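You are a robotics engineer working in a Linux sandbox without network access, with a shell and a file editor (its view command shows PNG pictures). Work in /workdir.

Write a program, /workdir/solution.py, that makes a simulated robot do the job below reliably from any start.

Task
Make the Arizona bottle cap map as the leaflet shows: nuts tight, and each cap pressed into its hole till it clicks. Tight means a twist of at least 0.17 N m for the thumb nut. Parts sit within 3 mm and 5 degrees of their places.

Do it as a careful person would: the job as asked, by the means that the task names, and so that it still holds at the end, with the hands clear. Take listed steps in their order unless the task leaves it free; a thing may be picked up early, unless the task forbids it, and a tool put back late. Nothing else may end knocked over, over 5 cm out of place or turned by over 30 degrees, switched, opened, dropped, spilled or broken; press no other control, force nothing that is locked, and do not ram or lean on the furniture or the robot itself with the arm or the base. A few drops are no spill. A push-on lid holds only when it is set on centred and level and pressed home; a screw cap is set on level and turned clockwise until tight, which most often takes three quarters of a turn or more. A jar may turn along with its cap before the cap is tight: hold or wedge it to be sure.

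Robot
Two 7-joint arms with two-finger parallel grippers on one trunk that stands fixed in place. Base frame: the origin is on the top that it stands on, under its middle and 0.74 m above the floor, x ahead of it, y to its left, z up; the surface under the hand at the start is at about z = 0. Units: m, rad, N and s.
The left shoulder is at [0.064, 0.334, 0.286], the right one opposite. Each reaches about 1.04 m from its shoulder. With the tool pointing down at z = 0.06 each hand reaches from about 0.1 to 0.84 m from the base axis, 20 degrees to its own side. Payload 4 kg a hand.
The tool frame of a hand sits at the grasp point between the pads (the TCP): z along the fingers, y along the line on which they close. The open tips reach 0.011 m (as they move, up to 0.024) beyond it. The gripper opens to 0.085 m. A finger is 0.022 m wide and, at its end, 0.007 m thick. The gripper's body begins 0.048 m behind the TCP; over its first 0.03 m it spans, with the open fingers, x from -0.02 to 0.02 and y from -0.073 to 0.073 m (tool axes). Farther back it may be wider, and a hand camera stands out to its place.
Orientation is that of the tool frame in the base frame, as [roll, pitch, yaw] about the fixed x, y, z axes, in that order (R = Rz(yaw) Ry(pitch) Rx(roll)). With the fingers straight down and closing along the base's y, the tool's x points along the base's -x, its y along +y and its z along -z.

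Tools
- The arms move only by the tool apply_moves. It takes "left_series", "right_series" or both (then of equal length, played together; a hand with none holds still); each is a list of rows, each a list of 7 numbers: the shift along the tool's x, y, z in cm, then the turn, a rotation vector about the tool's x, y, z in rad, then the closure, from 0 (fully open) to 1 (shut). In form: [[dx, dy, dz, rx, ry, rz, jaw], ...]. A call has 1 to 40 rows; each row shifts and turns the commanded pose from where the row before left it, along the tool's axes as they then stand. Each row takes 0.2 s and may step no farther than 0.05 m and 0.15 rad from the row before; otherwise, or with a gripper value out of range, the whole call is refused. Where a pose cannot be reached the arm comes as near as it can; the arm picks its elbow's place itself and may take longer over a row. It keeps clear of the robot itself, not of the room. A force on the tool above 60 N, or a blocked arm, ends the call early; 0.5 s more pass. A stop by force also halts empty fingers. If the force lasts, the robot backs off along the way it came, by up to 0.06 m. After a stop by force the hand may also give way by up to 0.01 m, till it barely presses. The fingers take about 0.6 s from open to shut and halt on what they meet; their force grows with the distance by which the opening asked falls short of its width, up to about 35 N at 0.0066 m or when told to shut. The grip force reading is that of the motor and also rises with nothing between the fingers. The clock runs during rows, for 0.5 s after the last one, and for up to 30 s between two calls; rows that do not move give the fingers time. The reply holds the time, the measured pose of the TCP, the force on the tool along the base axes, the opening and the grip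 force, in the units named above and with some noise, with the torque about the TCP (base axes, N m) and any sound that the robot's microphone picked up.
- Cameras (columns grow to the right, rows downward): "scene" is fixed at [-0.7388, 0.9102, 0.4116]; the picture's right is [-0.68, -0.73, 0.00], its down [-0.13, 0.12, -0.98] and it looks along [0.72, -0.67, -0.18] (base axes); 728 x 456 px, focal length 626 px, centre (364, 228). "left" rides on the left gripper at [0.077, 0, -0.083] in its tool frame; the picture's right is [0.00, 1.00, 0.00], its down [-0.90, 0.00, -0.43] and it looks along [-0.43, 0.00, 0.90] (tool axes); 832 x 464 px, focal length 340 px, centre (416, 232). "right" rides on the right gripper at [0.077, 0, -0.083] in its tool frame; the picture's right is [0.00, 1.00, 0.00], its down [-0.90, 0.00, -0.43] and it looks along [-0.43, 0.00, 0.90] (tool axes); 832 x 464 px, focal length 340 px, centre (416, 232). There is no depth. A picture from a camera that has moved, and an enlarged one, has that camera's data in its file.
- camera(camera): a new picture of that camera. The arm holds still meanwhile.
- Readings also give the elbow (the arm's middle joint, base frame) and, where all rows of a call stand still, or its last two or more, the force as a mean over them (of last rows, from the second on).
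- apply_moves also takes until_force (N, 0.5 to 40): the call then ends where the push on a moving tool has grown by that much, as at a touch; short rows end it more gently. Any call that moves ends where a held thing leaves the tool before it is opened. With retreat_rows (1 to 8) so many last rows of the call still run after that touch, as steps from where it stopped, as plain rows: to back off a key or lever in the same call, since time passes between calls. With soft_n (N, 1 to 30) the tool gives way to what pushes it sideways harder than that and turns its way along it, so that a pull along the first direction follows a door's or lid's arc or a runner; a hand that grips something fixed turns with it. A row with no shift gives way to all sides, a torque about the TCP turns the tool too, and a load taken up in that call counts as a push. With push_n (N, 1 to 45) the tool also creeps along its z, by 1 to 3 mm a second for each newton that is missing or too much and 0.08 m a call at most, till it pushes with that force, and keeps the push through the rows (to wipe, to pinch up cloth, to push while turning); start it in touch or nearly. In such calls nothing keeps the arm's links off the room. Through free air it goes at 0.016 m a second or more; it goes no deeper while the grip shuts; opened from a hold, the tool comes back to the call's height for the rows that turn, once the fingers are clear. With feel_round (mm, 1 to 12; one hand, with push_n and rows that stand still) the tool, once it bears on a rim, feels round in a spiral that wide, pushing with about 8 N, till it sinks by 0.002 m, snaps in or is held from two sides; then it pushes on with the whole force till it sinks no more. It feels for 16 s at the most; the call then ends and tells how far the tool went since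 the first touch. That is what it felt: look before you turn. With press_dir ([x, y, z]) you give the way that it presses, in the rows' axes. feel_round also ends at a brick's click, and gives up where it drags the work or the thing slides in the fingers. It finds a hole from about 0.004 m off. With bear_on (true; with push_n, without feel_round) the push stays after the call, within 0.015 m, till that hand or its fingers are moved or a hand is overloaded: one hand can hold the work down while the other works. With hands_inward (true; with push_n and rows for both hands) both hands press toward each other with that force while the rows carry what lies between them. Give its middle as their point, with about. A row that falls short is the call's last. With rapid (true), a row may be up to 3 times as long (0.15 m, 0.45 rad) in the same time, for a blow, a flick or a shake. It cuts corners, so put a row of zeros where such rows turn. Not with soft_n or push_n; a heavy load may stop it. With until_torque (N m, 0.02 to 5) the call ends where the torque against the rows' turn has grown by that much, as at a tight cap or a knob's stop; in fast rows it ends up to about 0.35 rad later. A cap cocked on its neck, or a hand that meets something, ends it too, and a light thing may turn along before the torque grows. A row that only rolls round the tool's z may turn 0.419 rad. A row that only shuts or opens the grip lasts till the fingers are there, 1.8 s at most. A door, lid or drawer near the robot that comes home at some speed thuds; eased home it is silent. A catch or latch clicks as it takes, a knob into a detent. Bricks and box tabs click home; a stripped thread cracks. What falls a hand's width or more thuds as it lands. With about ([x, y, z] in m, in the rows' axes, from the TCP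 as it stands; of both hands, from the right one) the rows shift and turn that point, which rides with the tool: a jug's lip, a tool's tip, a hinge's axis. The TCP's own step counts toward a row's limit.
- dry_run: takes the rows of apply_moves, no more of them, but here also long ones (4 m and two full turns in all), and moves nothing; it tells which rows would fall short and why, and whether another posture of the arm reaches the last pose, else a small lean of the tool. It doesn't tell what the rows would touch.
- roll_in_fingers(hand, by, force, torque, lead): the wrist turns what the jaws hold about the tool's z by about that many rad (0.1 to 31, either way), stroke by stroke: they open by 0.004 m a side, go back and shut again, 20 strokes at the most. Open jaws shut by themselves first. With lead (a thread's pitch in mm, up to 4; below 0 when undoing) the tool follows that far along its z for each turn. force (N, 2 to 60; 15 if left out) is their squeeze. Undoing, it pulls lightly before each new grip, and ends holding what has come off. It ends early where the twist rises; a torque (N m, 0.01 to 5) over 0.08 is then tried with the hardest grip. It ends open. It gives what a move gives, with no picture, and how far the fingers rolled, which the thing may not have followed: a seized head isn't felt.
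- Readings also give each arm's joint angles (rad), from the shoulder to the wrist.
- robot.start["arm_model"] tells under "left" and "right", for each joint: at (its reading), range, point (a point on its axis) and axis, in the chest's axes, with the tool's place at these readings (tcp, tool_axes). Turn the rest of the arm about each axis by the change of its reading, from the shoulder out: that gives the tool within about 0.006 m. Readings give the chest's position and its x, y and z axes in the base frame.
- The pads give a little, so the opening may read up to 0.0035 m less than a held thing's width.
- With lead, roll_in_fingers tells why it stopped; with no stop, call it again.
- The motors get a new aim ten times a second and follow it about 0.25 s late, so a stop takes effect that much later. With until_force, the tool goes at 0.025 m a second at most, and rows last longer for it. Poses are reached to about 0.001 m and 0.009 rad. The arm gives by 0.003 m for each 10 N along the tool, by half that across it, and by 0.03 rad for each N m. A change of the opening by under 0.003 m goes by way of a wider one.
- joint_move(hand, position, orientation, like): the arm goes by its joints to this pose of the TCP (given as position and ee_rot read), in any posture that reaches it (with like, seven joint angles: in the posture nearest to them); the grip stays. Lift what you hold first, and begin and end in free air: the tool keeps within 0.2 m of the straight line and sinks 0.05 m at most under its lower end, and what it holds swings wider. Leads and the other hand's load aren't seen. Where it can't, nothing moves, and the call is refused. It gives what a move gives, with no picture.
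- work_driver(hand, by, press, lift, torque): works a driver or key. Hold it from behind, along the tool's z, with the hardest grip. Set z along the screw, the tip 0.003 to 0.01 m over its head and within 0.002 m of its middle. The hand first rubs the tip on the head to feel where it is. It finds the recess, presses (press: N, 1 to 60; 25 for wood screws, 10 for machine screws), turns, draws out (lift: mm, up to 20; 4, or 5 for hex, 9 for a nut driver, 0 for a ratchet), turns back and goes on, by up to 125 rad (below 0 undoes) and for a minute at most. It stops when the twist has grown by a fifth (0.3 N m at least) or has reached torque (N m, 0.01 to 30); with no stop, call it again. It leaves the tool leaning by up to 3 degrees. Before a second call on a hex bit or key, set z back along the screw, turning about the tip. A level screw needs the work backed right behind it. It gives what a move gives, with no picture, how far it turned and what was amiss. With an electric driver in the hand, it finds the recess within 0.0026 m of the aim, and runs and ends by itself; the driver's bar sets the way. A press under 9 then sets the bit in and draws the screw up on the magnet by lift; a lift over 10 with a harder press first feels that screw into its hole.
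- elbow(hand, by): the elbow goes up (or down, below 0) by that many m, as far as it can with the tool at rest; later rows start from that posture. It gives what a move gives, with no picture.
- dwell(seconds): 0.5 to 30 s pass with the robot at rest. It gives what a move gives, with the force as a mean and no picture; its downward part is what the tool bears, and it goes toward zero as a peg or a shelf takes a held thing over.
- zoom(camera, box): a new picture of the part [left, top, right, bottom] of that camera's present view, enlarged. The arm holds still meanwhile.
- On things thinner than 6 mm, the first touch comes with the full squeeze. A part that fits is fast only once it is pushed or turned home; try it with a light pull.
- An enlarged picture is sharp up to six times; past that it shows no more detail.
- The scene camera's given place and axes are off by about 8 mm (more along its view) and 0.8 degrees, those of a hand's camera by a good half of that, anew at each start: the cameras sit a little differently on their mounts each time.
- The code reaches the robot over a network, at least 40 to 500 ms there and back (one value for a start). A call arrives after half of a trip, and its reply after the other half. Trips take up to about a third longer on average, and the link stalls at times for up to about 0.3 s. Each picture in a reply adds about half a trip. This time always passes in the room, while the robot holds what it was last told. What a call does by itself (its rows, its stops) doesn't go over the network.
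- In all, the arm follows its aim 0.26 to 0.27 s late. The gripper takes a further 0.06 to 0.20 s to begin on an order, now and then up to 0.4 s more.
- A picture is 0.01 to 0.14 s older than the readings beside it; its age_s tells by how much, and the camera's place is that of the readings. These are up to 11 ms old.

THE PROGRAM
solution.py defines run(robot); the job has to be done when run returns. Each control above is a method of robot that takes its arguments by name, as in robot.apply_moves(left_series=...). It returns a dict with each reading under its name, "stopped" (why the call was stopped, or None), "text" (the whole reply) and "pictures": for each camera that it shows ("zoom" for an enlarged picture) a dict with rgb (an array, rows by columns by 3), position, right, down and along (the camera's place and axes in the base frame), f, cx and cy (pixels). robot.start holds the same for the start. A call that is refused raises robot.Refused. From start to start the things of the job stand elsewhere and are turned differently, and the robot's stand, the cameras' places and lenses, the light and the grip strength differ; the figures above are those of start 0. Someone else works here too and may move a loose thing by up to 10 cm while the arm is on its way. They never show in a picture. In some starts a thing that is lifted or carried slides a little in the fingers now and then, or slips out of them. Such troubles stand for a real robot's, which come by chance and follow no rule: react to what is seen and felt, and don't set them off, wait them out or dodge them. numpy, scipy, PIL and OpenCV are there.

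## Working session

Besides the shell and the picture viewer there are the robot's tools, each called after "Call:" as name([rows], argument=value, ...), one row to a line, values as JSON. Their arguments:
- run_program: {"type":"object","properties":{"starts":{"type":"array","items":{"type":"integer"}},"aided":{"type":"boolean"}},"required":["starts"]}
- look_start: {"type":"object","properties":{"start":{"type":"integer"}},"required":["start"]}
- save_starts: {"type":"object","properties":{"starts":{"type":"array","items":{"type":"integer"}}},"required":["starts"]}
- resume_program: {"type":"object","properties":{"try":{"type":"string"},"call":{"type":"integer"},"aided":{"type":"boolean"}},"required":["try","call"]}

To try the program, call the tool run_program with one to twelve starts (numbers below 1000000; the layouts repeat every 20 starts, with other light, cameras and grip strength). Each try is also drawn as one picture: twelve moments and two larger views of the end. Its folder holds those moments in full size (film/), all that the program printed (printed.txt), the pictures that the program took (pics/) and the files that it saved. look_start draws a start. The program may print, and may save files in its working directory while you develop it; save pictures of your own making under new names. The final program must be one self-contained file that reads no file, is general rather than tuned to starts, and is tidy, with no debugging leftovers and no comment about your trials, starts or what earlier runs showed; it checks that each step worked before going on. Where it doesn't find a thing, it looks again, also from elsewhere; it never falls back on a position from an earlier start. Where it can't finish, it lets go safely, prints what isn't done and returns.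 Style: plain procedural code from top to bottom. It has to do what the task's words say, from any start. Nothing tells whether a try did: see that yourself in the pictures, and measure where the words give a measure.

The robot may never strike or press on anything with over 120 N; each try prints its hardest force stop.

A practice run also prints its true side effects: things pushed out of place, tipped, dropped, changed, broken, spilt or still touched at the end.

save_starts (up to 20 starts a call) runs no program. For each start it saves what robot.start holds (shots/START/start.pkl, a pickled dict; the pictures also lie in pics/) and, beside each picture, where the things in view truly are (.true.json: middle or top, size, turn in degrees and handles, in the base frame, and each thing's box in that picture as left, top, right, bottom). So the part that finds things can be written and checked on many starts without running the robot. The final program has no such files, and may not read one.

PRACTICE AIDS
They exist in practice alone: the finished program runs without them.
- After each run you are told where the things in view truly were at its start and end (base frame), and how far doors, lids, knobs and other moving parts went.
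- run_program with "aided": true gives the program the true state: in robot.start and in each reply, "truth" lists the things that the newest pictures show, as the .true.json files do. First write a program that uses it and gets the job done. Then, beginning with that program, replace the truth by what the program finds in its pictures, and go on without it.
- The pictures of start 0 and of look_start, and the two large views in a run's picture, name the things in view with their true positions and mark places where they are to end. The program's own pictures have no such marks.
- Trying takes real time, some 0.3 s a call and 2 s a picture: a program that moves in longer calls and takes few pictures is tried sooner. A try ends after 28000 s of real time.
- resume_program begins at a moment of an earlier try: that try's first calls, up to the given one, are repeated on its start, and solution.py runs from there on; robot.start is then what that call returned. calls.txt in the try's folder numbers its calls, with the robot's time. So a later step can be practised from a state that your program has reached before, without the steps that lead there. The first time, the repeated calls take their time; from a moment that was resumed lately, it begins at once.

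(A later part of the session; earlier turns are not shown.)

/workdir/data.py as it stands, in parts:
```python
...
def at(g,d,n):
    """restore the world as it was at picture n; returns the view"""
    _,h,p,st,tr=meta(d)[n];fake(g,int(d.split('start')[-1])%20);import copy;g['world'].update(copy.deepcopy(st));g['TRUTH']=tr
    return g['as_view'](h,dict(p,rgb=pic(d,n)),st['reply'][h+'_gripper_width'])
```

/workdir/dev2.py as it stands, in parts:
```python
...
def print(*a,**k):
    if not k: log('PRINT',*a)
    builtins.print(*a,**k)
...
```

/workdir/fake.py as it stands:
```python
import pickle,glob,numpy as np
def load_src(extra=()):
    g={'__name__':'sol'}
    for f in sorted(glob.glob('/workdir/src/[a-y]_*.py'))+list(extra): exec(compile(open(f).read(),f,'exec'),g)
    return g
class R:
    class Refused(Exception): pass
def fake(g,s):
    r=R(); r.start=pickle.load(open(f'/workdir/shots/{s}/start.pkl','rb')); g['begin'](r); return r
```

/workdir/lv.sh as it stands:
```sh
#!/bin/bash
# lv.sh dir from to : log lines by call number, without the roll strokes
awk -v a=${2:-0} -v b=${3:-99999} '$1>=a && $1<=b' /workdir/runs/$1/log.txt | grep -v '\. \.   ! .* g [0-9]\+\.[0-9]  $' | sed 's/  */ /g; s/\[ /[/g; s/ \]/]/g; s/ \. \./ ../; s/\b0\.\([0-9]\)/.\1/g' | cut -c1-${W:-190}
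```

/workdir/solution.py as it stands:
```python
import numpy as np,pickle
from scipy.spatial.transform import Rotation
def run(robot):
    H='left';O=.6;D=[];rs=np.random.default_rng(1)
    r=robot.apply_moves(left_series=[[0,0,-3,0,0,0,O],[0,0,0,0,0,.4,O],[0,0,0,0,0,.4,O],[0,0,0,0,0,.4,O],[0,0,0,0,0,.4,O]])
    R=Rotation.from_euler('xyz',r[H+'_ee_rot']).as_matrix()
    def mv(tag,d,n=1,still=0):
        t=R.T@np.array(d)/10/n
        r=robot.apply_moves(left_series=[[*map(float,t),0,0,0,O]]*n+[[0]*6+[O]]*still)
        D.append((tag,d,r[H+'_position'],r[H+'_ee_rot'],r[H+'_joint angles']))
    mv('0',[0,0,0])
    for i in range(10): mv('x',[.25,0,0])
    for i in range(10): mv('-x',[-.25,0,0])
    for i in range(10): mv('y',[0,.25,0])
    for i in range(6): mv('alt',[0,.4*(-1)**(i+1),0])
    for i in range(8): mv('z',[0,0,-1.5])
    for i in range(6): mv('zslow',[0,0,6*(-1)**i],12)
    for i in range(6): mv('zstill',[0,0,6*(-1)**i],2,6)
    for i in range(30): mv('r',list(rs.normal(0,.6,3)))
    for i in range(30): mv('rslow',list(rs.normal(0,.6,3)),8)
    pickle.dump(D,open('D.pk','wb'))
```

```bash
cd /workdir; ./lv.sh 031_start17 85 185 | grep -v "identify.*None" | cut -c1-170 | tail -42; tail -22 runs/031_start17/moves.txt | sed 's/F \[[^]]*\] M \[[^]]*\]//' | cut -c1-150; tail -30 runs/031_start17/calls.txt | tr '\n' ';'
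```

```text
 101 211.8 > locate_map
 103 213.6 . = fit_board [V103] [.345 .0705 1.7114] .0200 -> [[.3453 .0702 1.7106],.6249] 
 108 218.3 . = fit_board [V104,V106,V108] [.3453 .0702 1.7106] .0470 [.0030,.0015,.0008,.0005] -> [[.3451 .0707 1.7109],.4631] 
 108 218.3 > fit_spacer spacer 0
 108 218.3 . = best_grip spacer [.253 .001 .026] .0000 -> plan(right .88 lean -30 side 4 tcp [.2505 -.3657 .0285]) 
 112 229.2 . = identify V112 [.2439 -.3661 .009] .0220 [spacer] spacer([.2439 -.3661 .009][.99 .06 .11] .51) -> spacer([.2425 -.3661 .0089][-1. -.02 -.04] .46) 
 126 244.3 . = pick spacer([.2425 -.3661 .0089][-1. -.02 -.04] .46) plan(right .88 lean -30 side 4 tcp [.249 -.3657 .0284]) -> False 
 126 244.3 . = best_grip spacer [.253 .001 .026] .1500 -> plan(right .94 lean -22 side 1 tcp [.2475 -.366 .0288]) 
 129 247.2 . > inspect [[.2425 -.3661 .006]] .0450
 131 249.7 .. = identify V131 [.2425 -.3661 .006] .0450 [spacer] -> spacer([.2715 -.3987 .019][-.02 -1. .02] .29) 
 135 255.4 . > inspect A8 .0150
 140 259.9 .. = identify V140 [.456 -.12 .019] .0150 [spacer] -> spacer([.4661 -.1125 .019][-.01 1. .04] .31) 
 148 264.9 . > inspect A12 .0450
 158 276.4 .. = identify V158 [.2425 -.3061 .006] .0450 [spacer] -> spacer([.2137 -.3249 .009][1. .07 -.01] .45) 
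 158 276.4 . = best_grip spacer [.253 .001 .026] .3000 -> plan(right 1.14 lean -30 side 4 tcp [.2203 -.3245 .0289]) 
 161 281.8 . = identify V161 [.2137 -.3249 .009] .0220 [spacer] spacer([.2137 -.3249 .009][1. .07 -.01] .45) -> spacer([.2137 -.3244 .0088][1. .05 -.01] .46) 
 173 293.3 . ! r z .0292 F [.6, -1.0, -.9] Mz .01 w .0168 g 32.5 
 175 297.3 . = pick spacer([.2137 -.3244 .0088][1. .05 -.01] .46) plan(right 1.14 lean -30 side 4 tcp [.2202 -.324 .0288]) -> True 
 175 297.3 . = plan_put [.253 .001 .026] -> plan(right .66 lean 61 side 135 tcp [.2674 -.0134 .0421]) 
 176 297.3 PRINT spacer 1: joint_move was refused: it found no way there; nothing moved
 176 297.3 > back_off [.253 .001 .026]
 177 298.7 . > set_down [.253 .001 .026]
 178 298.7 .. = refit_held -> None held(spacer [.0045 .0003 .021] ax [.868 -0. -.496])
 178 298.7 .. = plan_set_down [.253 .001 .026] -> plan(right 3.69 lean 45 side 180 tcp [.158 -.1903 .0255]) 
 179 298.7 PRINT spacer 1: joint_move was refused: it found no way there; nothing moved
 179 298.7 > back_off [.253 .001 .026]
 179 298.7 . > set_down [.253 .001 .026]
 180 298.7 .. = refit_held -> None held(spacer [.0046 .0003 .0211] ax [.867 -.002 -.499])
 180 298.7 .. = plan_set_down [.253 .001 .026] -> plan(right 3.69 lean 45 side 180 tcp [.1581 -.1903 .0255]) 
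 181 298.7 PRINT spacer 1: joint_move was refused: it found no way there; nothing moved
 181 298.7 > back_off [.253 .001 .026]
 181 298.7 . > set_down [.253 .001 .026]
 182 298.7 .. = refit_held -> None held(spacer [.0046 .0003 .0211] ax [.866 -.003 -.501])
 182 298.7 .. = plan_set_down [.253 .001 .026] -> plan(right 3.68 lean 45 side 180 tcp [.1581 -.1903 .0255]) 
 183 298.7 PRINT spacer 1: joint_move was refused: it found no way there; nothing moved
 183 298.7 > back_off [.253 .001 .026]
 183 298.7 . > set_down [.253 .001 .026]
 184 298.7 .. = refit_held -> None held(spacer [.0045 .0004 .0211] ax [.865 -.005 -.502])
 184 298.7 .. = plan_set_down [.253 .001 .026] -> plan(right 3.68 lean 45 side 180 tcp [.1581 -.1904 .0255]) 
 185 298.7 PRINT spacer 1: joint_move was refused: it found no way there; nothing moved
 185 298.7 > back_off [.253 .001 .026]
 185 298.7 . > set_down [.253 .001 .026]
162 283.3 a r 2 p [0.2194, -0.324, 0.0507]  w 0.0299 g 0.0 j [0.04, 0.63, -0.0, 2.3, 0.01, 0.74, 0.01]  
163 284.2 a r 1 p [0.2207, -0.3241, 0.051]  w 0.0299 g 0.0 j [0.05, 0.63, -0.0, 2.3, 0.02, 0.74, 0.01]  
164 285.0 a r 1 p [0.2195, -0.3238, 0.0507]  w 0.0299 g 0.1 j [0.04, 0.63, -0.0, 2.3, 0.01, 0.74, 0.01]  
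165 285.9 a r 1 p [0.2214, -0.3238, 0.0508]  w 0.0299 g 0.1 j [0.04, 0.63, -0.0, 2.29, 0.01, 0.74, 0.01]  
166 286.8 a r 1 p [0.22, -0.3239, 0.0507]  w 0.0299 g 0.1 j [0.06, 0.63, 0.0, 2.3, 0.02, 0.73, -0.0]  
167 289.1 a r 8 p [0.2198, -0.3237, 0.0284]  w 0.0299 g 0.2 j [0.05, 0.7, 0.0, 2.3, 0.02, 0.66, 0.0]  
168 289.9 a r 1 p [0.2204, -0.3245, 0.0295]  w 0.0299 g 0.1 j [0.05, 0.7, 0.0, 2.3, 0.02, 0.67, 0.0]  
169 290.8 a r 1 p [0.221, -0.3239, 0.0283]  w 0.0299 g 0.0 j [0.05, 0.7, 0.0, 2.3, 0.02, 0.67, 0.0]  
170 291.6 a r 1 p [0.2204, -0.3244, 0.0282]  w 0.0299 g 0.2 j [0.04, 0.7, 0.0, 2.3, 0.01, 0.67, 0.0]  
171 292.5 a r 1 p [0.2195, -0.3239, 0.0296]  w 0.0299 g 0.1 j [0.05, 0.7, 0.0, 2.3, 0.02, 0.67, 0.0]  
172 293.3 a r 1 p [0.2203, -0.3231, 0.0292]  w 0.0299 g 0.1 j [0.05, 0.7, 0.0, 2.3, 0.02, 0.67, 0.0]  
173 294.6 a r 1 p [0.2202, -0.3232, 0.0292]  w 0.0168 g 32.5 j [0.04, 0.7, -0.0, 2.3, 0.01, 0.66, 0.01]  
174 296.0 a r 4 p [0.22, -0.3232, 0.0406]  w 0.0168 g 32.9 j [0.04, 0.66, -0.0, 2.3, 0.01, 0.7, 0.01]  
175 297.3 a r 3 p [0.2207, -0.3238, 0.0898]  w 0.0168 g 32.4 j [0.04, 0.51, -0.01, 2.28, 0.01, 0.87, 0.01]  
177 298.7 a r 3 p [0.22, -0.3231, 0.1388]  w 0.0168 g 33.0 j [0.04, 0.37, -0.01, 2.23, 0.01, 1.06, 0.01]  
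195 367.0 j r 2 p [0.3523, -0.0003, 0.1058]  w 0.0168 g 32.8 j [0.5, 0.94, -0.0, 1.37, -0.51, 1.48, 2.61]  
196 368.1 a r 2 p [0.3525, 0.0003, 0.0591]  w 0.0168 g 33.0 j [0.5, 1.01, 0.01, 1.37, -0.52, 1.4, 2.65]  
197 369.0 a r 1 p [0.3526, 0.0002, 0.0595]  w 0.0168 g 33.6 j [0.5, 1.01, 0.01, 1.38, -0.52, 1.4, 2.65]  
198 371.8 a r 11 p [0.3522, -0.0005, 0.0448]  w 0.0168 g 32.9 j [0.5, 1.04, 0.0, 1.38, -0.52, 1.38, 2.66]  
199 373.1 a r 1 p [0.3524, -0.0007, 0.0444]  w 0.0277 g 0.1 j [0.5, 1.04, 0.0, 1.37, -0.51, 1.39, 2.66]  
200 374.3 a r 3 p [0.3519, -0.0002, 0.1039]  w 0.0277 g 0.0 j [0.5, 0.94, 0.01, 1.37, -0.51, 1.48, 2.61]  
201 379.0 j r 2 p [0.2043, -0.3288, 0.5676]  w 0.0277 g 0.0 j [0.01, -0.6, 0.0, 1.45, -0.0, 1.8, 2.61]  
162 284.2 s apply_moves;163 285.0 s apply_moves;164 285.9 s apply_moves;165 286.8 s apply_moves;166 289.1 s apply_moves;167 289.9 s apply_moves;168 290.8 s apply_moves;169 291.6 s apply_moves;170 292.5 s apply_moves;171 293.3 s apply_moves;172 294.6 s apply_moves;173 296.0 s apply_moves;174 297.3 s apply_moves;175 298.7 s apply_moves;176 298.9 s zoom;177 305.7 s zoom;178 312.6 s zoom;179 319.3 s zoom;180 326.1 s zoom;181 333.0 s zoom;182 340.4 s zoom;183 346.2 s zoom;184 352.0 s zoom;185 367.0 s joint_move;186 368.1 s apply_moves;187 369.0 s apply_moves;188 371.8 s apply_moves;189 373.1 s apply_moves;190 374.3 s apply_moves;191 379.0 s joint_move;
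```

```bash
cd /workdir && cat > t24.py <<'EOF'
from data import *
g=load_src();W=g['world'];UP=g['UP']
at(g,'031_start17',178);W['random']=np.random.default_rng(0)
print(W['side wall'],W['back wall'],g['joints_of']('right'),g['joints_of']('left'))
for p in (g['plan_put'](g['seat_of']('spacer',0)),g['plan_set_down'](g['seat_of']('spacer',0))):
    R=g['route']('right',p['above']);print('route',R)
    s=g['joints_of']('right');J=s+np.linspace(0,1,11)[:,None]*(R[0]-s)
    print(g['clearance']('right',J,.017,g['joints_of']('left')).round(3));print(g['forward']('right',J)[2].round(3).T)
print(np.array(W['robot'].start['arm_model']['right']['range']))
EOF
python3 t24.py; grep -E "^1(1[3-9]|2[0-6]) " runs/031_start17/moves.txt | sed 's/ M \[[^]]*\]//; s/j \[[^]]*\]//' | cut -c1-130
```

```text
-0.5729999999999998 0.7310000000000001 [ 0.037  0.374 -0.012  2.232  0.01   1.056  0.012] [-0.25  -0.602  0.     1.452  0.     1.798  0.358]
route [array([-0.0381,  0.971 , -0.5   ,  1.945 , -0.6745,  0.9414,  2.5725])]
[0.082 0.097 0.102 0.088 0.081 0.07  0.06  0.059 0.067 0.068 0.067]
[[ 0.22   0.227  0.233  0.238  0.242  0.246  0.249  0.253  0.257  0.261  0.267]
 [-0.323 -0.295 -0.265 -0.235 -0.204 -0.172 -0.14  -0.107 -0.075 -0.044 -0.013]
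 [ 0.139  0.128  0.118  0.11   0.103  0.098  0.094  0.093  0.094  0.097  0.102]]
route [array([ 0.3898,  0.8598,  0.    ,  1.5766, -0.626 ,  1.3217,  2.5837])]
[0.082 0.105 0.116 0.106 0.098 0.09  0.086 0.084 0.09  0.087 0.089]
[[ 0.22   0.239  0.258  0.275  0.29   0.305  0.318  0.329  0.338  0.345  0.351]
 [-0.323 -0.298 -0.272 -0.244 -0.215 -0.184 -0.153 -0.12  -0.087 -0.053 -0.019]
 [ 0.139  0.135  0.132  0.128  0.124  0.121  0.117  0.114  0.111  0.108  0.105]]
[[-3.0543  3.0543]
 [-2.1991  2.1991]
 [-3.0543  3.0543]
 [ 0.0349  2.5307]
 [-3.0543  3.0543]
 [-2.042   2.042 ]
 [-3.0543  3.0543]]
113 230.6 a r 2 p [0.2483, -0.3657, 0.05] F [0.3, -0.2, 0.4] w 0.0305 g 0.1   
114 231.5 a r 1 p [0.2491, -0.3656, 0.05] F [0.1, -0.6, 0.1] w 0.0305 g 0.0   
115 232.3 a r 1 p [0.25, -0.3663, 0.0506] F [-0.3, -0.2, -0.7] w 0.0305 g 0.0   
116 233.2 a r 1 p [0.2493, -0.3656, 0.051] F [0.1, 0.3, 0.0] w 0.0305 g 0.1   
117 234.0 a r 1 p [0.2492, -0.3657, 0.0499] F [-0.5, 0.0, -0.5] w 0.0305 g 0.0   
118 236.3 a r 8 p [0.248, -0.3656, 0.0292] F [0.3, -0.5, -0.1] w 0.0305 g 0.0   
119 237.1 a r 1 p [0.2499, -0.3656, 0.0291] F [-0.4, -0.5, 0.2] w 0.0305 g 0.1   
120 238.0 a r 1 p [0.2497, -0.3658, 0.0278] F [-0.8, 0.7, 1.0] w 0.0305 g 0.1   
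121 238.8 a r 1 p [0.2488, -0.3664, 0.028] F [0.2, -0.2, 0.0] w 0.0305 g 0.0   
122 239.7 a r 1 p [0.2487, -0.3647, 0.0291] F [-0.1, 0.2, 0.5] w 0.0305 g 0.0   
123 240.5 a r 1 p [0.249, -0.3664, 0.0277] F [-1.0, 0.7, -0.4] w 0.0305 g 0.1   
124 241.8 a r 1 p [0.249, -0.3664, 0.0277] F [0.2, 0.4, -0.5] w 0.0001 g 26.3   
125 243.0 a r 1 p [0.249, -0.3664, 0.0277] F [-0.6, -0.4, -0.3] w 0.0299 g 0.1   
126 244.3 a r 3 p [0.2477, -0.3659, 0.088] F [-1.3, 1.3, -1.2] w 0.0299 g 0.1   
```

```bash
cd /workdir && cat > t24.py <<'EOF'
from data import *
from scipy.spatial.transform import Rotation
g=load_src();W=g['world'];UP=g['UP']
at(g,'031_start17',180);W['random']=np.random.default_rng(0)
out=[]
s=g['joints_of']('right')
for p in (g['plan_put'](g['seat_of']('spacer',0)),g['plan_set_down'](g['seat_of']('spacer',0))):
    R=g['route']('right',p['above']);print('route',R,p['tcp'])
    for t in (1,.9,.75,.5,.25):
        q=s+t*(R[0]-s);_,_,tcp,tool=g['forward']('right',q)
        out.append((t,tcp[0].tolist(),Rotation.from_matrix(tool[0]).as_euler('xyz').tolist(),q.tolist()))
_,_,tcp,tool=g['forward']('right',s)
home=(tcp[0].tolist(),Rotation.from_matrix(tool[0]).as_euler('xyz').tolist(),s.tolist())
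open('solution.py','w').write('OUT=%r\nHOME=%r\n'%(out,home)+'''
def run(robot):
    def go(p,o,q):
        try:
            r=robot.joint_move(hand='right',position=p,orientation=o,like=q);print('ok',r['right_position'],r['right_joint angles'],r['stopped']);return True
        except robot.Refused as e: print('REFUSED',e);return False
    for k in (0,5):
        for t,p,o,q in OUT[k:k+5]:
            print(k,t,[round(x,2) for x in q],end=' ')
            if go(p,o,q):
                print(' then goal',end=' ');go(*OUT[k][1:]);print(' home',end=' ');go(*HOME);break
''')
EOF
python3 t24.py
```

```text
route [array([-0.0338,  0.9587, -0.5   ,  1.9507, -0.6725,  0.9318,  2.5648])] [ 0.2672 -0.0136  0.0423]
route [array([ 0.0518,  0.7748, -0.5   ,  2.1842, -0.0471,  0.9515,  2.632 ])] [ 0.158  -0.1903  0.0255]
```

Call:
resume_program(try="031_start17", call=175, aided=true)

```text
start 17: the program ran to its end; ended at 311 s after 7 calls; force stops 0; side effects: map spacer is still touched; picture: runs/035_start17/film.png
truly, at the start (base frame, m): map plaque middle [0.35, 0.073, 0.024], turned 98.0 degrees; plywood state cutout middle [0.383, 0.333, 0.041], turned -90.0 degrees; spacer middle [0.267, -0.195, 0.016], turned -149.0 degrees; spacer middle [0.195, -0.13, 0.006], turned -71.0 degrees; spacer middle [0.243, -0.366, 0.008], turned 92.0 degrees; thumb nut middle [0.245, -0.272, 0.008], turned 118.0 degrees; thumb nut middle [0.36, -0.473, 0.008], turned -45.0 degrees; thumb nut middle [0.272, -0.125, 0.018], turned 33.0 degrees; yellow bottle cap middle [0.479, -0.193, 0.021], turned 0.0 degrees; yellow bottle cap middle [0.415, -0.379, 0.021], turned 0.0 degrees; red bottle cap middle [0.479, -0.131, 0.021], turned 0.0 degrees; yellow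 bottle cap middle [0.479, -0.255, 0.021], turned 0.0 degrees; red bottle cap middle [0.351, -0.255, 0.021], turned 0.0 degrees; red bottle cap middle [0.415, -0.255, 0.021], turned 0.0 degrees; white bottle cap middle [0.351, -0.131, 0.021], turned 0.0 degrees; red bottle cap middle [0.415, -0.317, 0.021], turned 0.0 degrees
truly, at the end (base frame, m): map plaque middle [0.35, 0.073, 0.024], turned 98.0 degrees; plywood state cutout middle [0.383, 0.333, 0.041], turned -90.0 degrees; spacer middle [0.438, 0.106, 0.026], turned 6.0 degrees; spacer middle [0.139, -0.19, 0.074], turned -69.0 degrees; yellow bottle cap middle [0.479, -0.193, 0.021], turned 0.0 degrees; yellow bottle cap middle [0.415, -0.379, 0.021], turned 0.0 degrees; red bottle cap middle [0.479, -0.131, 0.021], turned 0.0 degrees; yellow bottle cap middle [0.479, -0.255, 0.021], turned 0.0 degrees; red bottle cap middle [0.415, -0.255, 0.021], turned 0.0 degrees; red bottle cap middle [0.415, -0.317, 0.021], turned 0.0 degrees; blue bottle cap middle [0.415, -0.193, 0.021], turned 0.0 degrees; blue bottle cap middle [0.479, -0.379, 0.021], turned 0.0 degrees; blue bottle cap middle [0.479, -0.317, 0.021], turned 0.0 degrees; blue bottle cap middle [0.415, -0.131, 0.021], turned 0.0 degrees; cap board middle [0.383, -0.255, 0.012], turned -90.0 degrees
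0 1 [-0.03, 0.96, -0.5, 1.95, -0.67, 0.93, 2.56] REFUSED it found no way there; nothing moved
0 0.9 [-0.03, 0.9, -0.45, 1.98, -0.6, 0.94, 2.31] ok [0.2614, -0.0446, 0.0976] [-0.01, 0.894, -0.426, 1.981, -0.625, 0.956, 2.334] None
 then goal ok [0.2667, -0.0138, 0.1019] [-0.045, 0.965, -0.515, 1.957, -0.667, 0.918, 2.56] None
 home REFUSED it found no way there; nothing moved
5 1 [0.05, 0.77, -0.5, 2.18, -0.05, 0.95, 2.63] ok [0.1581, -0.1905, 0.0854] [0.04, 0.784, -0.522, 2.18, -0.03, 0.955, 2.608] None
 then goal ok [0.1577, -0.1904, 0.0853] [0.04, 0.785, -0.522, 2.182, -0.03, 0.953, 2.608] None
 home REFUSED it found no way there; nothing moved
```

```bash
cd /workdir && wc -l src/*.py && cat mk.sh && cat dev2.py && cat src/a_head.py src/b_kin.py src/c_move.py
```

```text
   94 src/a_head.py
  210 src/b_kin.py
  145 src/c_move.py
  136 src/d_cam.py
  102 src/e_edges.py
   89 src/e_fit.py
   64 src/f_calib.py
   44 src/g_room.py
  151 src/h_parts.py
  139 src/i_boards.py
  124 src/j_stock.py
  196 src/k_plan.py
  137 src/l_hold.py
  245 src/m_steps.py
   17 src/y_begin.py
   56 src/z_main.py
 1949 total
#!/bin/bash
cd /workdir; cat src/[a-y]_*.py "${@:-src/z_main.py}" > solution.py; python3 -m py_compile solution.py

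# ======== dev logging (not part of the final program)
import pickle,builtins,functools,time,traceback,copy
np.set_printoptions(precision=4,suppress=True,linewidth=200)
LOG=open('log.txt','w');DEV={'n':0,'depth':0,'meta':{}}
def log(*a): builtins.print('%4d %6.1f '%(DEV['n'],world['reply']['clock'])+'. '*DEV['depth']+' '.join(map(str,a)),file=LOG,flush=True)
def print(*a,**k):
    if not k: log('PRINT',*a)
    builtins.print(*a,**k)
def brief(x):
    if isinstance(x,dict):
        if 'rgb' in x: return 'V%d'%x['picture'].get('n',0)
        if 'above' in x: return 'plan(%s %.2f lean %.0f side %.0f tcp %s%s)'%(x['hand'],x['cost'],np.degrees(np.arcsin(x['tool'][2,0])),np.degrees(np.arctan2(x['tool'][1,0],x['tool'][0,0])),x['tcp'],' INDIRECT'*(not x.get('direct',True))+' SKIRT'*bool(x.get('skirt')))
        if 'kind' in x: return '%s(%s%s %.2f)'%(x.get('name',x['kind']),x['centre'],'' if x['axis'][2]>.9999 else x['axis'].round(2),x.get('score',0))
        if 'turn' in x: return 'held(%s %s ax %s)'%(x['name'],x['centre'],x['turn'][:,2].round(3))
        return '{}'
    if isinstance(x,np.ndarray): return str(x) if x.size<8 else ('z'+str(x[:,2].round(3)) if x.shape==(3,3) else 'A%d'%len(x))
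    if isinstance(x,(list,tuple)): return '['+','.join(map(brief,x))+']' if len(x)<6 else 'L%d'%len(x)
    if isinstance(x,(float,np.floating)): return '%.4f'%x
    return '' if callable(x) else str(x)
def traced(name,enter=False,after=None):
    f=globals()[name]
    def w(*a,**k):
        if enter: log('>',name,*map(brief,a))
        DEV['depth']+=enter
        try: r=f(*a,**k)
        finally: DEV['depth']-=enter
        if not enter or r is not None or after: log('<' if enter else '=',name,*([] if enter else map(brief,a)),'->',brief(r),after() if after else '')
        return r
    globals()[name]=w
for _n in 'survey calibrate inspect locate_map locate_cutout fit_spacer fit_cutout_on_studs fit_nut fit_cap set_down back_off screw_down take_cutout overview'.split(): traced(_n,True)
traced('refit_held',False,lambda:brief(world['held']))
traced('fit_mount',False,lambda:world['mount'])
traced('find_room',False,lambda:(world['leaflet'],world['side wall'],world['back wall']))
traced('find_stud',False,lambda:world['map'])
traced('list_caps',False,lambda:Counter(p['name'] for p in world['loose']))
for _n in 'identify best_grip plan_set_down plan_roll plan_cutout pick lower lower_cutout touch seen_on_seat plan_put fit_board fit_cutout'.split(): traced(_n)
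class Counting:
    def __init__(s,r): s.r=r; s.start=r.start; s.Refused=r.Refused
    def __getattr__(s,name):
        def w(**k):
            if world.get('reply',{}).get('clock',0)>DEV.get('cap',2500): raise RuntimeError('dev time cap')
            DEV['n']+=1; r=getattr(s.r,name)(**k)
            for p in r.get('pictures',{}).values():
                p['n']=DEV['n']; h=k.get('camera')
                if h:
                    st={a:b for a,b in world.items() if a not in('robot','random','reply')}; st['reply']={a:b for a,b in world['reply'].items() if a not in('pictures','truth')}
                    META.write(pickle.dumps((DEV['n'],h,{a:b for a,b in p.items() if a!='rgb'},st,r.get('truth')))); META.flush()
            if name in('apply_moves','joint_move','roll_in_fingers'):
                h=k.get('hand') or('left' if 'left_series' in k else 'right'); rows=k.get(h+'_series',[0,0]); heard=[l for l in r['text'].split('\n') if 'heard' in l]
                CALLS.write('%d %.1f %s %s %d p %s F %s M %s w %.4f g %.1f j %s %s %s\n'%(DEV['n'],r['clock'],name[0],h[0],len(rows),r[h+'_position'],r[h+'_contact_force'],r[h+'_moment'],r[h+'_gripper_width'],r[h+'_grasp_force'],np.round(r[h+'_joint angles'],2).tolist(),r['stopped'] or '',heard or ''));CALLS.flush()
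                if heard or (r['stopped'] and 'as much as was asked' not in r['stopped']) or 'until_torque' in k or (len(rows)==1 and r[h+'_grasp_force']>3 and r[h+'_gripper_width']>.005 and not np.any(rows[0][:6])):
                    log('  !',h[0],'z',r[h+'_position'][2],'F',r[h+'_contact_force'],'Mz',r[h+'_moment'][2],'w',r[h+'_gripper_width'],'g',r[h+'_grasp_force'],(r['stopped'] or '')[:110],heard or '')
            return r
        return w
META=open('meta.pk','wb');CALLS=open('moves.txt','w');_run=run
def run(robot):
    t0=time.time()
    try: _run(Counting(robot))
    except Exception: log('CRASH',traceback.format_exc()); builtins.print(traceback.format_exc()[-600:])
    log('END real %.0f cpu %.0f'%(time.time()-t0,time.process_time()))
"""Assemble the Arizona bottle cap map: spacers, cutout, thumb nuts, then the caps."""
from collections import Counter

import cv2
import numpy as np
from scipy.optimize import least_squares
from scipy.spatial.transform import Rotation

HANDS = ("right", "left")
UP = np.array([0.0, 0.0, 1.0])

# The hand.
FULL_OPEN = 0.085
LENS = np.array([0.077, 0.0, -0.083])
LENS_TILT = 0.445
LENS_AXES = np.array([[0, 1, 0], [-np.cos(LENS_TILT), 0, -np.sin(LENS_TILT)], [-np.sin(LENS_TILT), 0, np.cos(LENS_TILT)]])
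WRIST_LENGTH = 0.31
REST = {"right": np.array([0.0, -0.6, 0.0, 1.45, 0.0, 1.8, 1.57]),
        "left": np.array([-0.25, -0.6, 0.0, 1.45, 0.0, 1.8, 1.57])}
OVERVIEW = (("left", (0.33, 0.24, 0.43), 200), ("left", (0.40, 0.10, 0.45), -10), ("left", (0.22, -0.10, 0.43), -110),
            ("right", (0.43, -0.24, 0.43), 10), ("right", (0.34, -0.22, 0.43), 170))

# The kit. Places on the map are (east, north) from the middle of the cutout.
SIZE = {"spacer": (0.009, 0.012), "nut": (0.0125, 0.015), "cap": (0.0155, 0.0063)}
RING_RADIUS = 0.0093
RING_EDGES = (0.00875, 0.0099)
PROFILES = {"spacer": ((3.8, -6), (8.5, -6), (9, -5.5), (9, 5.5), (8.5, 6), (3.8, 6)),
            "nut": ((3.5, -7.5), (11.5, -7.5), (12.4, -6.5), (12.4, 6.5), (11.5, 7.5)),
            "cap": ((13, -3.1), (15.5, -3.1), (13.4, 2.3), (12.6, 3.1), (9.9, 3.1), (8.75, 3.1))}
PLAQUE_HALF = np.array([0.125, 0.140])
PLAQUE_TOP = 0.020
STUD_TOP = 0.047
TRAY_HALF = np.array([0.123, 0.150])
TRAY_TOP = 0.010
PEG_TOP = 0.0181
PEG_RADIUS = 0.012
CAP_TOP_ON_PEG = 0.0243
CUTOUT_HALF = np.array([0.101, 0.120])
CUTOUT_THICKNESS = 0.006
CUTOUT_TOP_ON_REST = 0.044
MAP_TOP = PLAQUE_TOP + SIZE["spacer"][1] + CUTOUT_THICKNESS
STUDS = np.array([(-56.1, 101.0), (82.8, 101.0), (21.9, -96.0)]) / 1000
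HOLES = np.array([(-13.05, 96.6), (39.8, 96.7), (-40.05, 55.8), (13.4, 55.85), (66.8, 55.85),
                  (-40.0, 8.95), (13.4, 9.0), (66.85, 9.05), (-40.1, -35.9), (13.35, -35.9),
                  (66.85, -35.9), (-24.1, -75.9), (69.0, -86.0)]) / 1000
HOLE_RIMS = ((0.0165, 0.0), (0.0134, -0.0019))
MAP_ON_PLAQUE = np.array([-0.0015, 0.0056])
HOLE_COLOURS = ("yellow", "yellow", "red", "yellow", "red", "red", "white", "red",
                "blue", "blue", "blue", "blue", "blue")
OUTLINE = np.array([(-74.5, 120), (101, 120), (101, -120), (30.2, -120), (-101, -71), (-98.2, -61.2),
                    (-91, -59.7), (-89.1, -52), (-97.1, -47), (-98.1, -33.2), (-91.1, -24), (-88.1, -4.1),
                    (-78.4, 5.1), (-86.9, 13.9), (-95.1, 30.5), (-94.2, 38.7), (-97, 56.9), (-98.9, 81.2),
                    (-86.9, 82.8), (-80.9, 78.4), (-74.5, 86)]) / 1000
LETTERING = ((-0.11, -0.13), (-0.012, -0.114))
SEAT_HEIGHT = {"spacer": 0.026, "nut": 0.0455, "cap": 0.039}
THREAD_PITCH = 0.001
TONES = {"nut": (0.85, 0.2), "white": (0.03, 0.02), "red": (0.2, 1.25), "yellow": (1.9, 0.18), "blue": (-0.6, -0.42)}
AREA = ((0.0, -0.6), (0.7, 0.7))
LEAFLET_HALF = 0.213
LEAFLET_HEIGHT = 0.265
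LEAFLET_LEAN = 0.155
LEAFLET_DEPTH = 0.195

# How the parts are handled.
HOVER = 0.06
SIDES = np.arange(24) * np.pi / 12
LEANS = np.radians([0, -8, 8, -15, 15, -22, 22, -30, 30, -40, 40, 50, 60])
TIPS_ABOVE_FOOT = {"spacer": 0.0025, "nut": 0.0045}
SKIRT_LEAN = 0.41
SKIRT_SQUEEZE = 0.0238
RIM_SQUEEZE = 0.027
RELAY_COST = 3.0
SURE_SCORE = {"spacer": 0.41, "nut": 0.44, "cap": 0.33}
LEAN_RANGE = np.radians([-60, 74])
HOLE_PAIRS = ((5, 6), (6, 9))
NUT_GRIP_HEIGHT = MAP_TOP + 0.0285
NUT_WIDTH = 0.0246
RUNNING_SQUEEZE = 15
TIGHT = 0.18
CUTOUT = ("cutout", 0)
STEPS = ([("spacer", place) for place in range(3)] + [CUTOUT] + [("nut", place) for place in range(3)]
         + [(name, place) for place, name in enumerate(HOLE_COLOURS)])

world = {}


class Trouble(Exception):
    """A step went wrong, and may be tried again."""


class Missing(Trouble):
    """A part is nowhere to be found."""


# ---------------------------------------------------------------- geometry

def unit(v):
    return v / np.maximum(np.linalg.norm(v, axis=-1, keepdims=True), 1e-12)


def wrap(angle):
    return (angle + np.pi) % (2 * np.pi) - np.pi


def heading(angle):
    angle = np.asarray(angle, float)
    return np.stack([np.cos(angle), np.sin(angle), np.zeros_like(angle)], -1)


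def turned(points, angle):
    c, s = np.cos(angle), np.sin(angle)
    return np.asarray(points) @ np.array([[c, s], [-s, c]])


def placed(pose, points, z=None):
    """Points of a flat thing with pose (x, y, yaw), in the base frame."""
    flat = turned(points, pose[2]) + pose[:2]
    return flat if z is None else np.concatenate([flat, np.full(flat.shape[:-1] + (1,), z)], -1)


def tool_axes(side, lean=0.0):
    """Fingers down with the camera toward azimuth side, leaned about the closing line."""
    side, lean = np.broadcast_arrays(np.asarray(side, float), np.asarray(lean, float))
    out = heading(side)
    c, s = np.cos(lean)[..., None], np.sin(lean)[..., None]
    return np.stack([c * out + s * UP, heading(side - np.pi / 2), s * out - c * UP], -1)


def side_of(tool):
    return np.arctan2(tool[1, 0], tool[0, 0])


def lean_of(tool):
    return np.arcsin(tool[..., 2, 0])


def tip_reach(opening):
    """How far the finger tips stand beyond the TCP."""
    return float(np.interp(opening, [0, 0.017, 0.026, 0.034, 0.051, 0.068, 0.085],
                           [0.0241, 0.0243, 0.0239, 0.0232, 0.0208, 0.0168, 0.0108]))


# ---------------------------------------------------------------- arm model

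def forward(hand, joints):
    """Joint points, joint axes, TCP and tool axes for an array of postures."""
    model = world["robot"].start["arm_model"][hand]
    joints = np.atleast_2d(joints)
    turn = np.tile(np.eye(3), (len(joints), 1, 1))
    shift = np.tile(np.array(world["robot"].start["chest position"], float), (len(joints), 1))
    points, axes = [], []
    for i in range(7):
        point, axis = np.array(model["point"][i]), unit(np.array(model["axis"][i]))
        points.append(turn @ point + shift)
        axes.append(turn @ axis)
        step = Rotation.from_rotvec(np.outer(joints[:, i] - model["at"][i], axis)).as_matrix()
        turn = turn @ step
        shift = points[-1] - turn @ point
    tool = Rotation.from_matrix(np.array(model["tool_axes"]).T).as_matrix()
    return np.stack(points, 1), np.stack(axes, 1), turn @ np.array(model["tcp"]) + shift, turn @ tool


def postures(hand, tcp, tool, swing):
    """Elbow-up postures for tool poses, with the third joint at swing, and how well each suits the arm."""
    points, axes, _, _ = forward(hand, np.zeros(7))
    reach = tcp - WRIST_LENGTH * tool[:, :, 2] - points[0, 1]
    ahead = np.cross(axes[0, 1], UP)
    joints = np.tile([0.0, 0.5, 0.0, 1.7, 0.0, 0.9, 0.0], (len(tcp), 1))
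    joints[:, 0] = np.sign(axes[0, 0, 2]) * wrap(np.arctan2(reach[:, 1], reach[:, 0]) - np.arctan2(ahead[1], ahead[0]))
    joints[:, 2] = swing
    _, axes, _, now = forward(hand, joints)
    roll = np.arctan2((tool[:, :, 0] * now[:, :, 1]).sum(1), (tool[:, :, 0] * now[:, :, 0]).sum(1))
    joints[:, 6] = roll * np.sign((axes[:, 6] * now[:, :, 2]).sum(1))
    free = [0, 1, 3, 4, 5, 6]
    for _ in range(22):
        points, axes, at, now = forward(hand, joints)
        error = np.hstack([tcp - at, 0.25 * Rotation.from_matrix(tool @ now.transpose(0, 2, 1)).as_rotvec()])
        slope = np.concatenate([np.cross(axes, at[:, None] - points), 0.25 * axes], 2)[:, free]
        step = np.linalg.solve(slope @ slope.transpose(0, 2, 1) + 1e-4 * np.eye(6), slope @ error[..., None])[..., 0]
        joints[:, free] += step / np.maximum(1, np.abs(step).max(1, keepdims=True) / 0.4)
    joints = wrap(joints)
    limits = np.array(world["robot"].start["arm_model"][hand]["range"])
    spare = np.minimum(joints - limits[:, 0], limits[:, 1] - joints) - [0.1, 0.1, 0.1, 0.05, 0.15, 0.08, 0.15]
    good = (np.linalg.norm(error, axis=1) < 0.001) & (spare.min(1) > 0) & (joints[:, 3] > 0.35)
    awkward = (np.maximum(0, 0.25 - spare).sum(1) * 2 + 2 * np.maximum(0, 0.5 - np.abs(joints[:, 5]))
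               + np.maximum(0, 0.8 - joints[:, 3]) + 0.4 * np.abs(joints[:, 2]) + 0.15 * np.abs(joints[:, 4]))
    return joints, np.where(good, awkward, np.inf)


def hand_balls(opening):
    """Balls (x, y, z, radius) in the tool frame that cover the hand above its finger pads."""
    balls = [(0, 0, z, 0.040) for z in (-0.115, -0.15, -0.19, -0.23)]
    balls += [(0, 0, -0.07, 0.028), (-0.036, 0, -0.092, 0.024), (-0.036, 0, -0.112, 0.024),
              (0.082, 0, -0.100, 0.022), (0.05, 0, -0.118, 0.012)]
    balls += [(0.058, y, -0.152, 0.024) for y in (-0.028, 0, 0.028)]
    knuckle = tip_reach(opening) - 0.048
    for sign in (-1, 1):
        balls += [(0, sign * (opening / 2 + 0.014), knuckle, 0.019),
                  (0, sign * (0.034 + opening / 4), knuckle - 0.024, 0.020),
                  (0, sign * (0.046 + opening / 8), knuckle - 0.048, 0.020)]
    return np.array(balls, float)


def finger_balls(opening):
    """Balls in the tool frame that cover the two fingers."""
    tip = tip_reach(opening)
    rows = [(0.0035, 0.0035, 0.0036), (0.006, 0.013, 0.006), (0.007, 0.026, 0.008)]
    return np.array([(x * (0.011 - radius), sign * (opening / 2 + out), tip - back, radius)
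                     for sign in (-1, 1) for out, back, radius in rows for x in (-1, 0, 1)])


def carried(balls, tcp, tool):
    """Centres of tool-frame balls for an array of tool poses."""
    return tcp[:, None] + balls[:, :3] @ tool.transpose(0, 2, 1)


def arm_balls(hand, joints):
    """Centres and radii of balls over the links from the upper arm to the wrist, with the tool pose."""
    points, _, tcp, tool = forward(hand, joints)
    shoulder, elbow, wrist = points[:, 1], points[:, 3], points[:, 5]
    centres = [shoulder + t * (elbow - shoulder) for t in (0.2, 0.4, 0.6, 0.8, 1)]
    centres += [elbow + t * (wrist - elbow) for t in (0.25, 0.5, 0.75, 1)] + [wrist + 0.045 * tool[:, :, 2]]
    radii = [0.062, 0.056, 0.056, 0.062, 0.072, 0.06, 0.05, 0.05, 0.058, 0.05]
    return np.stack(centres, 1), np.array(radii), tcp, tool


# ---------------------------------------------------------------- clearance

def from_segment(points, a, b):
    a, b = np.array(a, float), np.array(b, float)
    t = np.clip((points - a) @ (b - a) / ((b - a) @ (b - a)), 0, 1)
    return np.linalg.norm(points - a - t[..., None] * (b - a), axis=-1)


def outside(*gaps):
    gaps = np.stack(np.broadcast_arrays(*gaps))
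    return np.linalg.norm(np.maximum(gaps, 0), axis=0) + np.minimum(gaps.max(0), 0)


def from_block(points, pose, half, top):
    local = np.abs(turned(points[..., :2] - pose[:2], -pose[2])) - half
    return outside(local[..., 0], local[..., 1], points[..., 2] - top)


def from_post(points, at, radius, top):
    return outside(np.linalg.norm(points[..., :2] - at[:2], axis=-1) - radius, points[..., 2] - top)


def from_room(points):
    """Distance from the walls with their shelf and sill, the leaflet and the robot's mast."""
    x, y, z = points[..., 0], points[..., 1], points[..., 2]
    back, side = world["back wall"] - x, y - world["side wall"]
    foot, half = world["leaflet"]
    local = turned(points[..., :2] - foot[:2], -foot[2])
    face = (z * LEAFLET_LEAN - local[..., 0] * LEAFLET_HEIGHT) / np.hypot(LEAFLET_LEAN, LEAFLET_HEIGHT)
    wedge = np.maximum.reduce([face, z - LEAFLET_HEIGHT, local[..., 0] - LEAFLET_DEPTH])
    return np.minimum.reduce([
        back, side, outside(back - 0.225, 0.79 - z), outside(side - 0.04, 0.58 - back, 0.49 - z, z - 0.54),
        outside(wedge, np.abs(local[..., 1]) - half),
        from_segment(points, (-0.012, 0, 0.1), (-0.19, 0, 0.8)) - 0.024,
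        from_block(points, np.array([-0.025, 0, 0]), np.array([0.1, 0.035]), 0.125),
        from_post(points, np.zeros(2), 0.05, 0.08)])


def from_kit(points, but=None):
    """Distance from the table and what lies on it, leaving out one part."""
    gaps = [points[..., 2]]
    gaps += [from_block(points, *block) for block in world["blocks"].values()]
    gaps += [from_post(points, *post) for posts in world["posts"].values() for post in posts]
    for part in world["loose"]:
        if part is not but:
            radius, height = SIZE[part["kind"]]
            lying = np.sqrt(max(0, 1 - part["axis"][2] ** 2))
            top = part["centre"][2] + radius * lying + height / 2 * abs(part["axis"][2])
            gaps.append(from_post(points, part["centre"], radius + 0.003 * lying, top))
    return np.minimum.reduce(gaps)


def clearance(hand, joints, opening, other_joints):
    """For each posture, the least gap between the arm, fingers aside, and everything else."""
    links, link_radii, tcp, tool = arm_balls(hand, joints)
    balls = hand_balls(opening)
    centres = np.concatenate([links, carried(balls, tcp, tool)], 1)
    radii = np.concatenate([link_radii, balls[:, 3]])
    gaps = from_room(centres)
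    gaps[:, len(link_radii):] = np.minimum(gaps[:, len(link_radii):], from_kit(centres[:, len(link_radii):]) + 0.006)
    theirs, their_radii, their_tcp, their_tool = arm_balls(other_hand(hand), other_joints)
    their_hand = their_tcp[0] - np.outer([0.0, 0.08, 0.15, 0.22], their_tool[0, :, 2])
    for centre, radius in zip([*theirs[0], *their_hand], [*their_radii, 0.06, 0.1, 0.085, 0.045]):
        gaps = np.minimum(gaps, np.linalg.norm(centres - centre, axis=-1) - radius - 0.01)
    for name in HANDS:
        base = world["bases"][name]
        column = np.minimum(from_post(centres, base, 0.05, 0.28),
                            np.linalg.norm(centres - [*base, 0.285], axis=-1) - 0.075)
        first = 7 if name == hand else 0
        gaps[:, first:] = np.minimum(gaps, column)[:, first:]
    return (gaps - radii).min(1)


def finger_clearance(tcp, tool, balls, but=None):
    centres = carried(balls, tcp, tool)
    return (np.minimum(from_room(centres), from_kit(centres, but)) - balls[:, 3]).min(1)


# ---------------------------------------------------------------- moving

def other_hand(hand):
    return HANDS[1 - HANDS.index(hand)]


def reading(hand, name):
    return world["reply"][hand + "_" + name]


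def joints_of(hand):
    return np.array(reading(hand, "joint angles"), float)


def pose_of(hand):
    return np.array(reading(hand, "position")), Rotation.from_euler("xyz", reading(hand, "ee_rot")).as_matrix()


def is_empty(hand):
    return reading(hand, "gripper_width") < world["asked opening"][hand] + 0.0012


def call(control, **arguments):
    """Use a control that moves, keep its readings, and notice a click or a part that slips out."""
    try:
        reply = world["reply"] = getattr(world["robot"], control)(**arguments)
    except world["robot"].Refused as refusal:
        raise Trouble(f"{control} was refused: {refusal}") from None
    world["clicked"] |= "snap" in reply["text"]
    held = world["held"]
    if held and (is_empty(held["hand"]) or "left the tool" in (reply["stopped"] or "")):
        world["held"] = None
        world["lost at"].append(pose_of(held["hand"])[0])
        raise Trouble(f"the {held['name']} slipped out of the {held['hand']} hand")
    return reply


def play(hand, steps, **options):
    """Run rows of (shift in m, turn in rad), both in the tool's axes, at the present grip."""
    closure = float(np.clip(1 - world["asked opening"][hand] / FULL_OPEN, 0, 1))
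    rows = [[*(100 * float(v) for v in step[:3]), *(float(v) for v in step[3:]), closure] for step in steps]
    return call("apply_moves", **{hand + "_series": rows}, **options)


def set_jaws(hand, opening):
    world["asked opening"][hand] = opening
    return play(hand, np.zeros((1, 6)))


def slide(hand, tcp, tool=None, step=0.03, **options):
    """Move the tool along a straight line."""
    at, axes = pose_of(hand)
    turn = np.zeros(3) if tool is None else Rotation.from_matrix(axes.T @ tool).as_rotvec()
    count = int(np.clip(np.ceil(max(np.linalg.norm(tcp - at) / step, np.linalg.norm(turn) / 0.12)), 1, 40))
    steps = []
    for _ in range(count):
        steps.append([*(axes.T @ (tcp - at) / count), *(turn / count)])
        axes = axes @ Rotation.from_rotvec(turn / count).as_matrix()
    return play(hand, steps, **options)


def lift(hand, height, step=0.02):
    return slide(hand, pose_of(hand)[0] + height * UP, step=step)


def settle(hand, tcp, tool):
    """Slide to a pose, and correct what the arm leaves over."""
    for share in (1, 0.7, 0.6, 0.6, 0.6):
        at, axes = pose_of(hand)
        turn = Rotation.from_matrix(axes.T @ tool).as_rotvec()
        if np.linalg.norm((at - tcp) * [1, 1, 0.6]) < 0.00045 and np.linalg.norm(turn) < 0.007:
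            return
        if slide(hand, at + share * (tcp - at), axes @ Rotation.from_rotvec(share * turn).as_matrix())["stopped"]:
            raise Trouble(f"the {hand} hand met something")


def way_is_free(hand, start, goal, margin):
    """Whether the joints can go straight from one posture to the other."""
    t = np.linspace(0, 1, 8 + int(16 * np.abs(goal - start).max()))[:, None]
    joints = start + t * (goal - start)
    _, _, tcp, tool = forward(hand, joints)
    opening = reading(hand, "gripper_width")
    load = world["held"]["balls"] if world["held"] and world["held"]["hand"] == hand else []
    gaps = np.minimum(clearance(hand, joints, opening, joints_of(other_hand(hand))),
                      finger_clearance(tcp, tool, np.vstack([finger_balls(opening), *load])))
    wanted = np.interp(t[:, 0], [0, 0.3, 0.7, 1], [min(gaps[0], margin), margin, margin, min(gaps[-1], margin)]) - 0.004
    stray = from_segment(tcp, tcp[0], tcp[-1] + 1e-6).max()
    return (gaps >= wanted).all() and stray < 0.17 and tcp[:, 2].min() > min(tcp[0, 2], tcp[-1, 2]) - 0.035


def detours(hand, start, goal, spread):
    """Free postures around the straight way between two others, the nearest first."""
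    random = world["random"]
    vias = start + np.clip(random.uniform(-0.3, 1.3, (300, 1)), 0, 1) * (goal - start)
    change = spread * random.uniform([-0.7, -0.7, -0.2, -0.7, 0, 0, 0], [0.7, 0.15, 0.2, 0.5, 0, 0, 0], (300, 7))
    change[:, 5] = -change[:, 1] - change[:, 3]
    vias += change * random.uniform(0.1, 1, (300, 1))
    vias[::2, 6] = random.choice([start[6], goal[6]], 150)
    limits = np.array(world["robot"].start["arm_model"][hand]["range"])
    vias = vias[((vias > limits[:, 0] + 0.05) & (vias < limits[:, 1] - 0.05)).all(1) & (vias[:, 3] > 0.35)]
    vias = vias[clearance(hand, vias, reading(hand, "gripper_width"), joints_of(other_hand(hand))) > 0.02]
    return vias[np.argsort(np.linalg.norm(vias - start, axis=1) + np.linalg.norm(vias - goal, axis=1))]


def route(hand, goal):
    """Postures that lead to the goal, by way of one or two others where the straight way is not free."""
    start = joints_of(hand)
    for margin, spread in ((0.018, 1), (0.009, 1.4)):
        if way_is_free(hand, start, goal, margin):
            return [goal]
        firsts, lasts = [], []
        for via in detours(hand, start, goal, spread):
            first, last = way_is_free(hand, start, via, margin), way_is_free(hand, via, goal, margin)
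            if first and last:
                return [via, goal]
            firsts += [via] * int(first)
            lasts += [via] * int(last)
        for first in firsts[::max(1, len(firsts) // 15)]:
            for last in lasts[::max(1, len(lasts) // 15)]:
                if way_is_free(hand, first, last, margin):
                    return [first, last, goal]
    raise Trouble(f"no free way for the {hand} arm")


def travel(hand, goal):
    """Go to a posture by the joints, clear of everything known."""
    for posture in route(hand, goal):
        _, _, tcp, tool = forward(hand, posture)
        reply = call("joint_move", hand=hand, position=tcp[0].tolist(), like=posture.tolist(),
                     orientation=Rotation.from_matrix(tool[0]).as_euler("xyz").tolist())
        if reply["stopped"] or np.linalg.norm(pose_of(hand)[0] - tcp[0]) > 0.02:
            raise Trouble(f"the {hand} arm was stopped on its way: {reply['stopped']}")


def at_rest(hand):
    return np.abs(joints_of(hand) - REST[hand])[:6].max() < 0.1


def make_room(hand):
    """Take the other arm out of the way of this one."""
    other = other_hand(hand)
    if not at_rest(other):
        travel(other, np.append(REST[other][:6], joints_of(other)[6]))
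```

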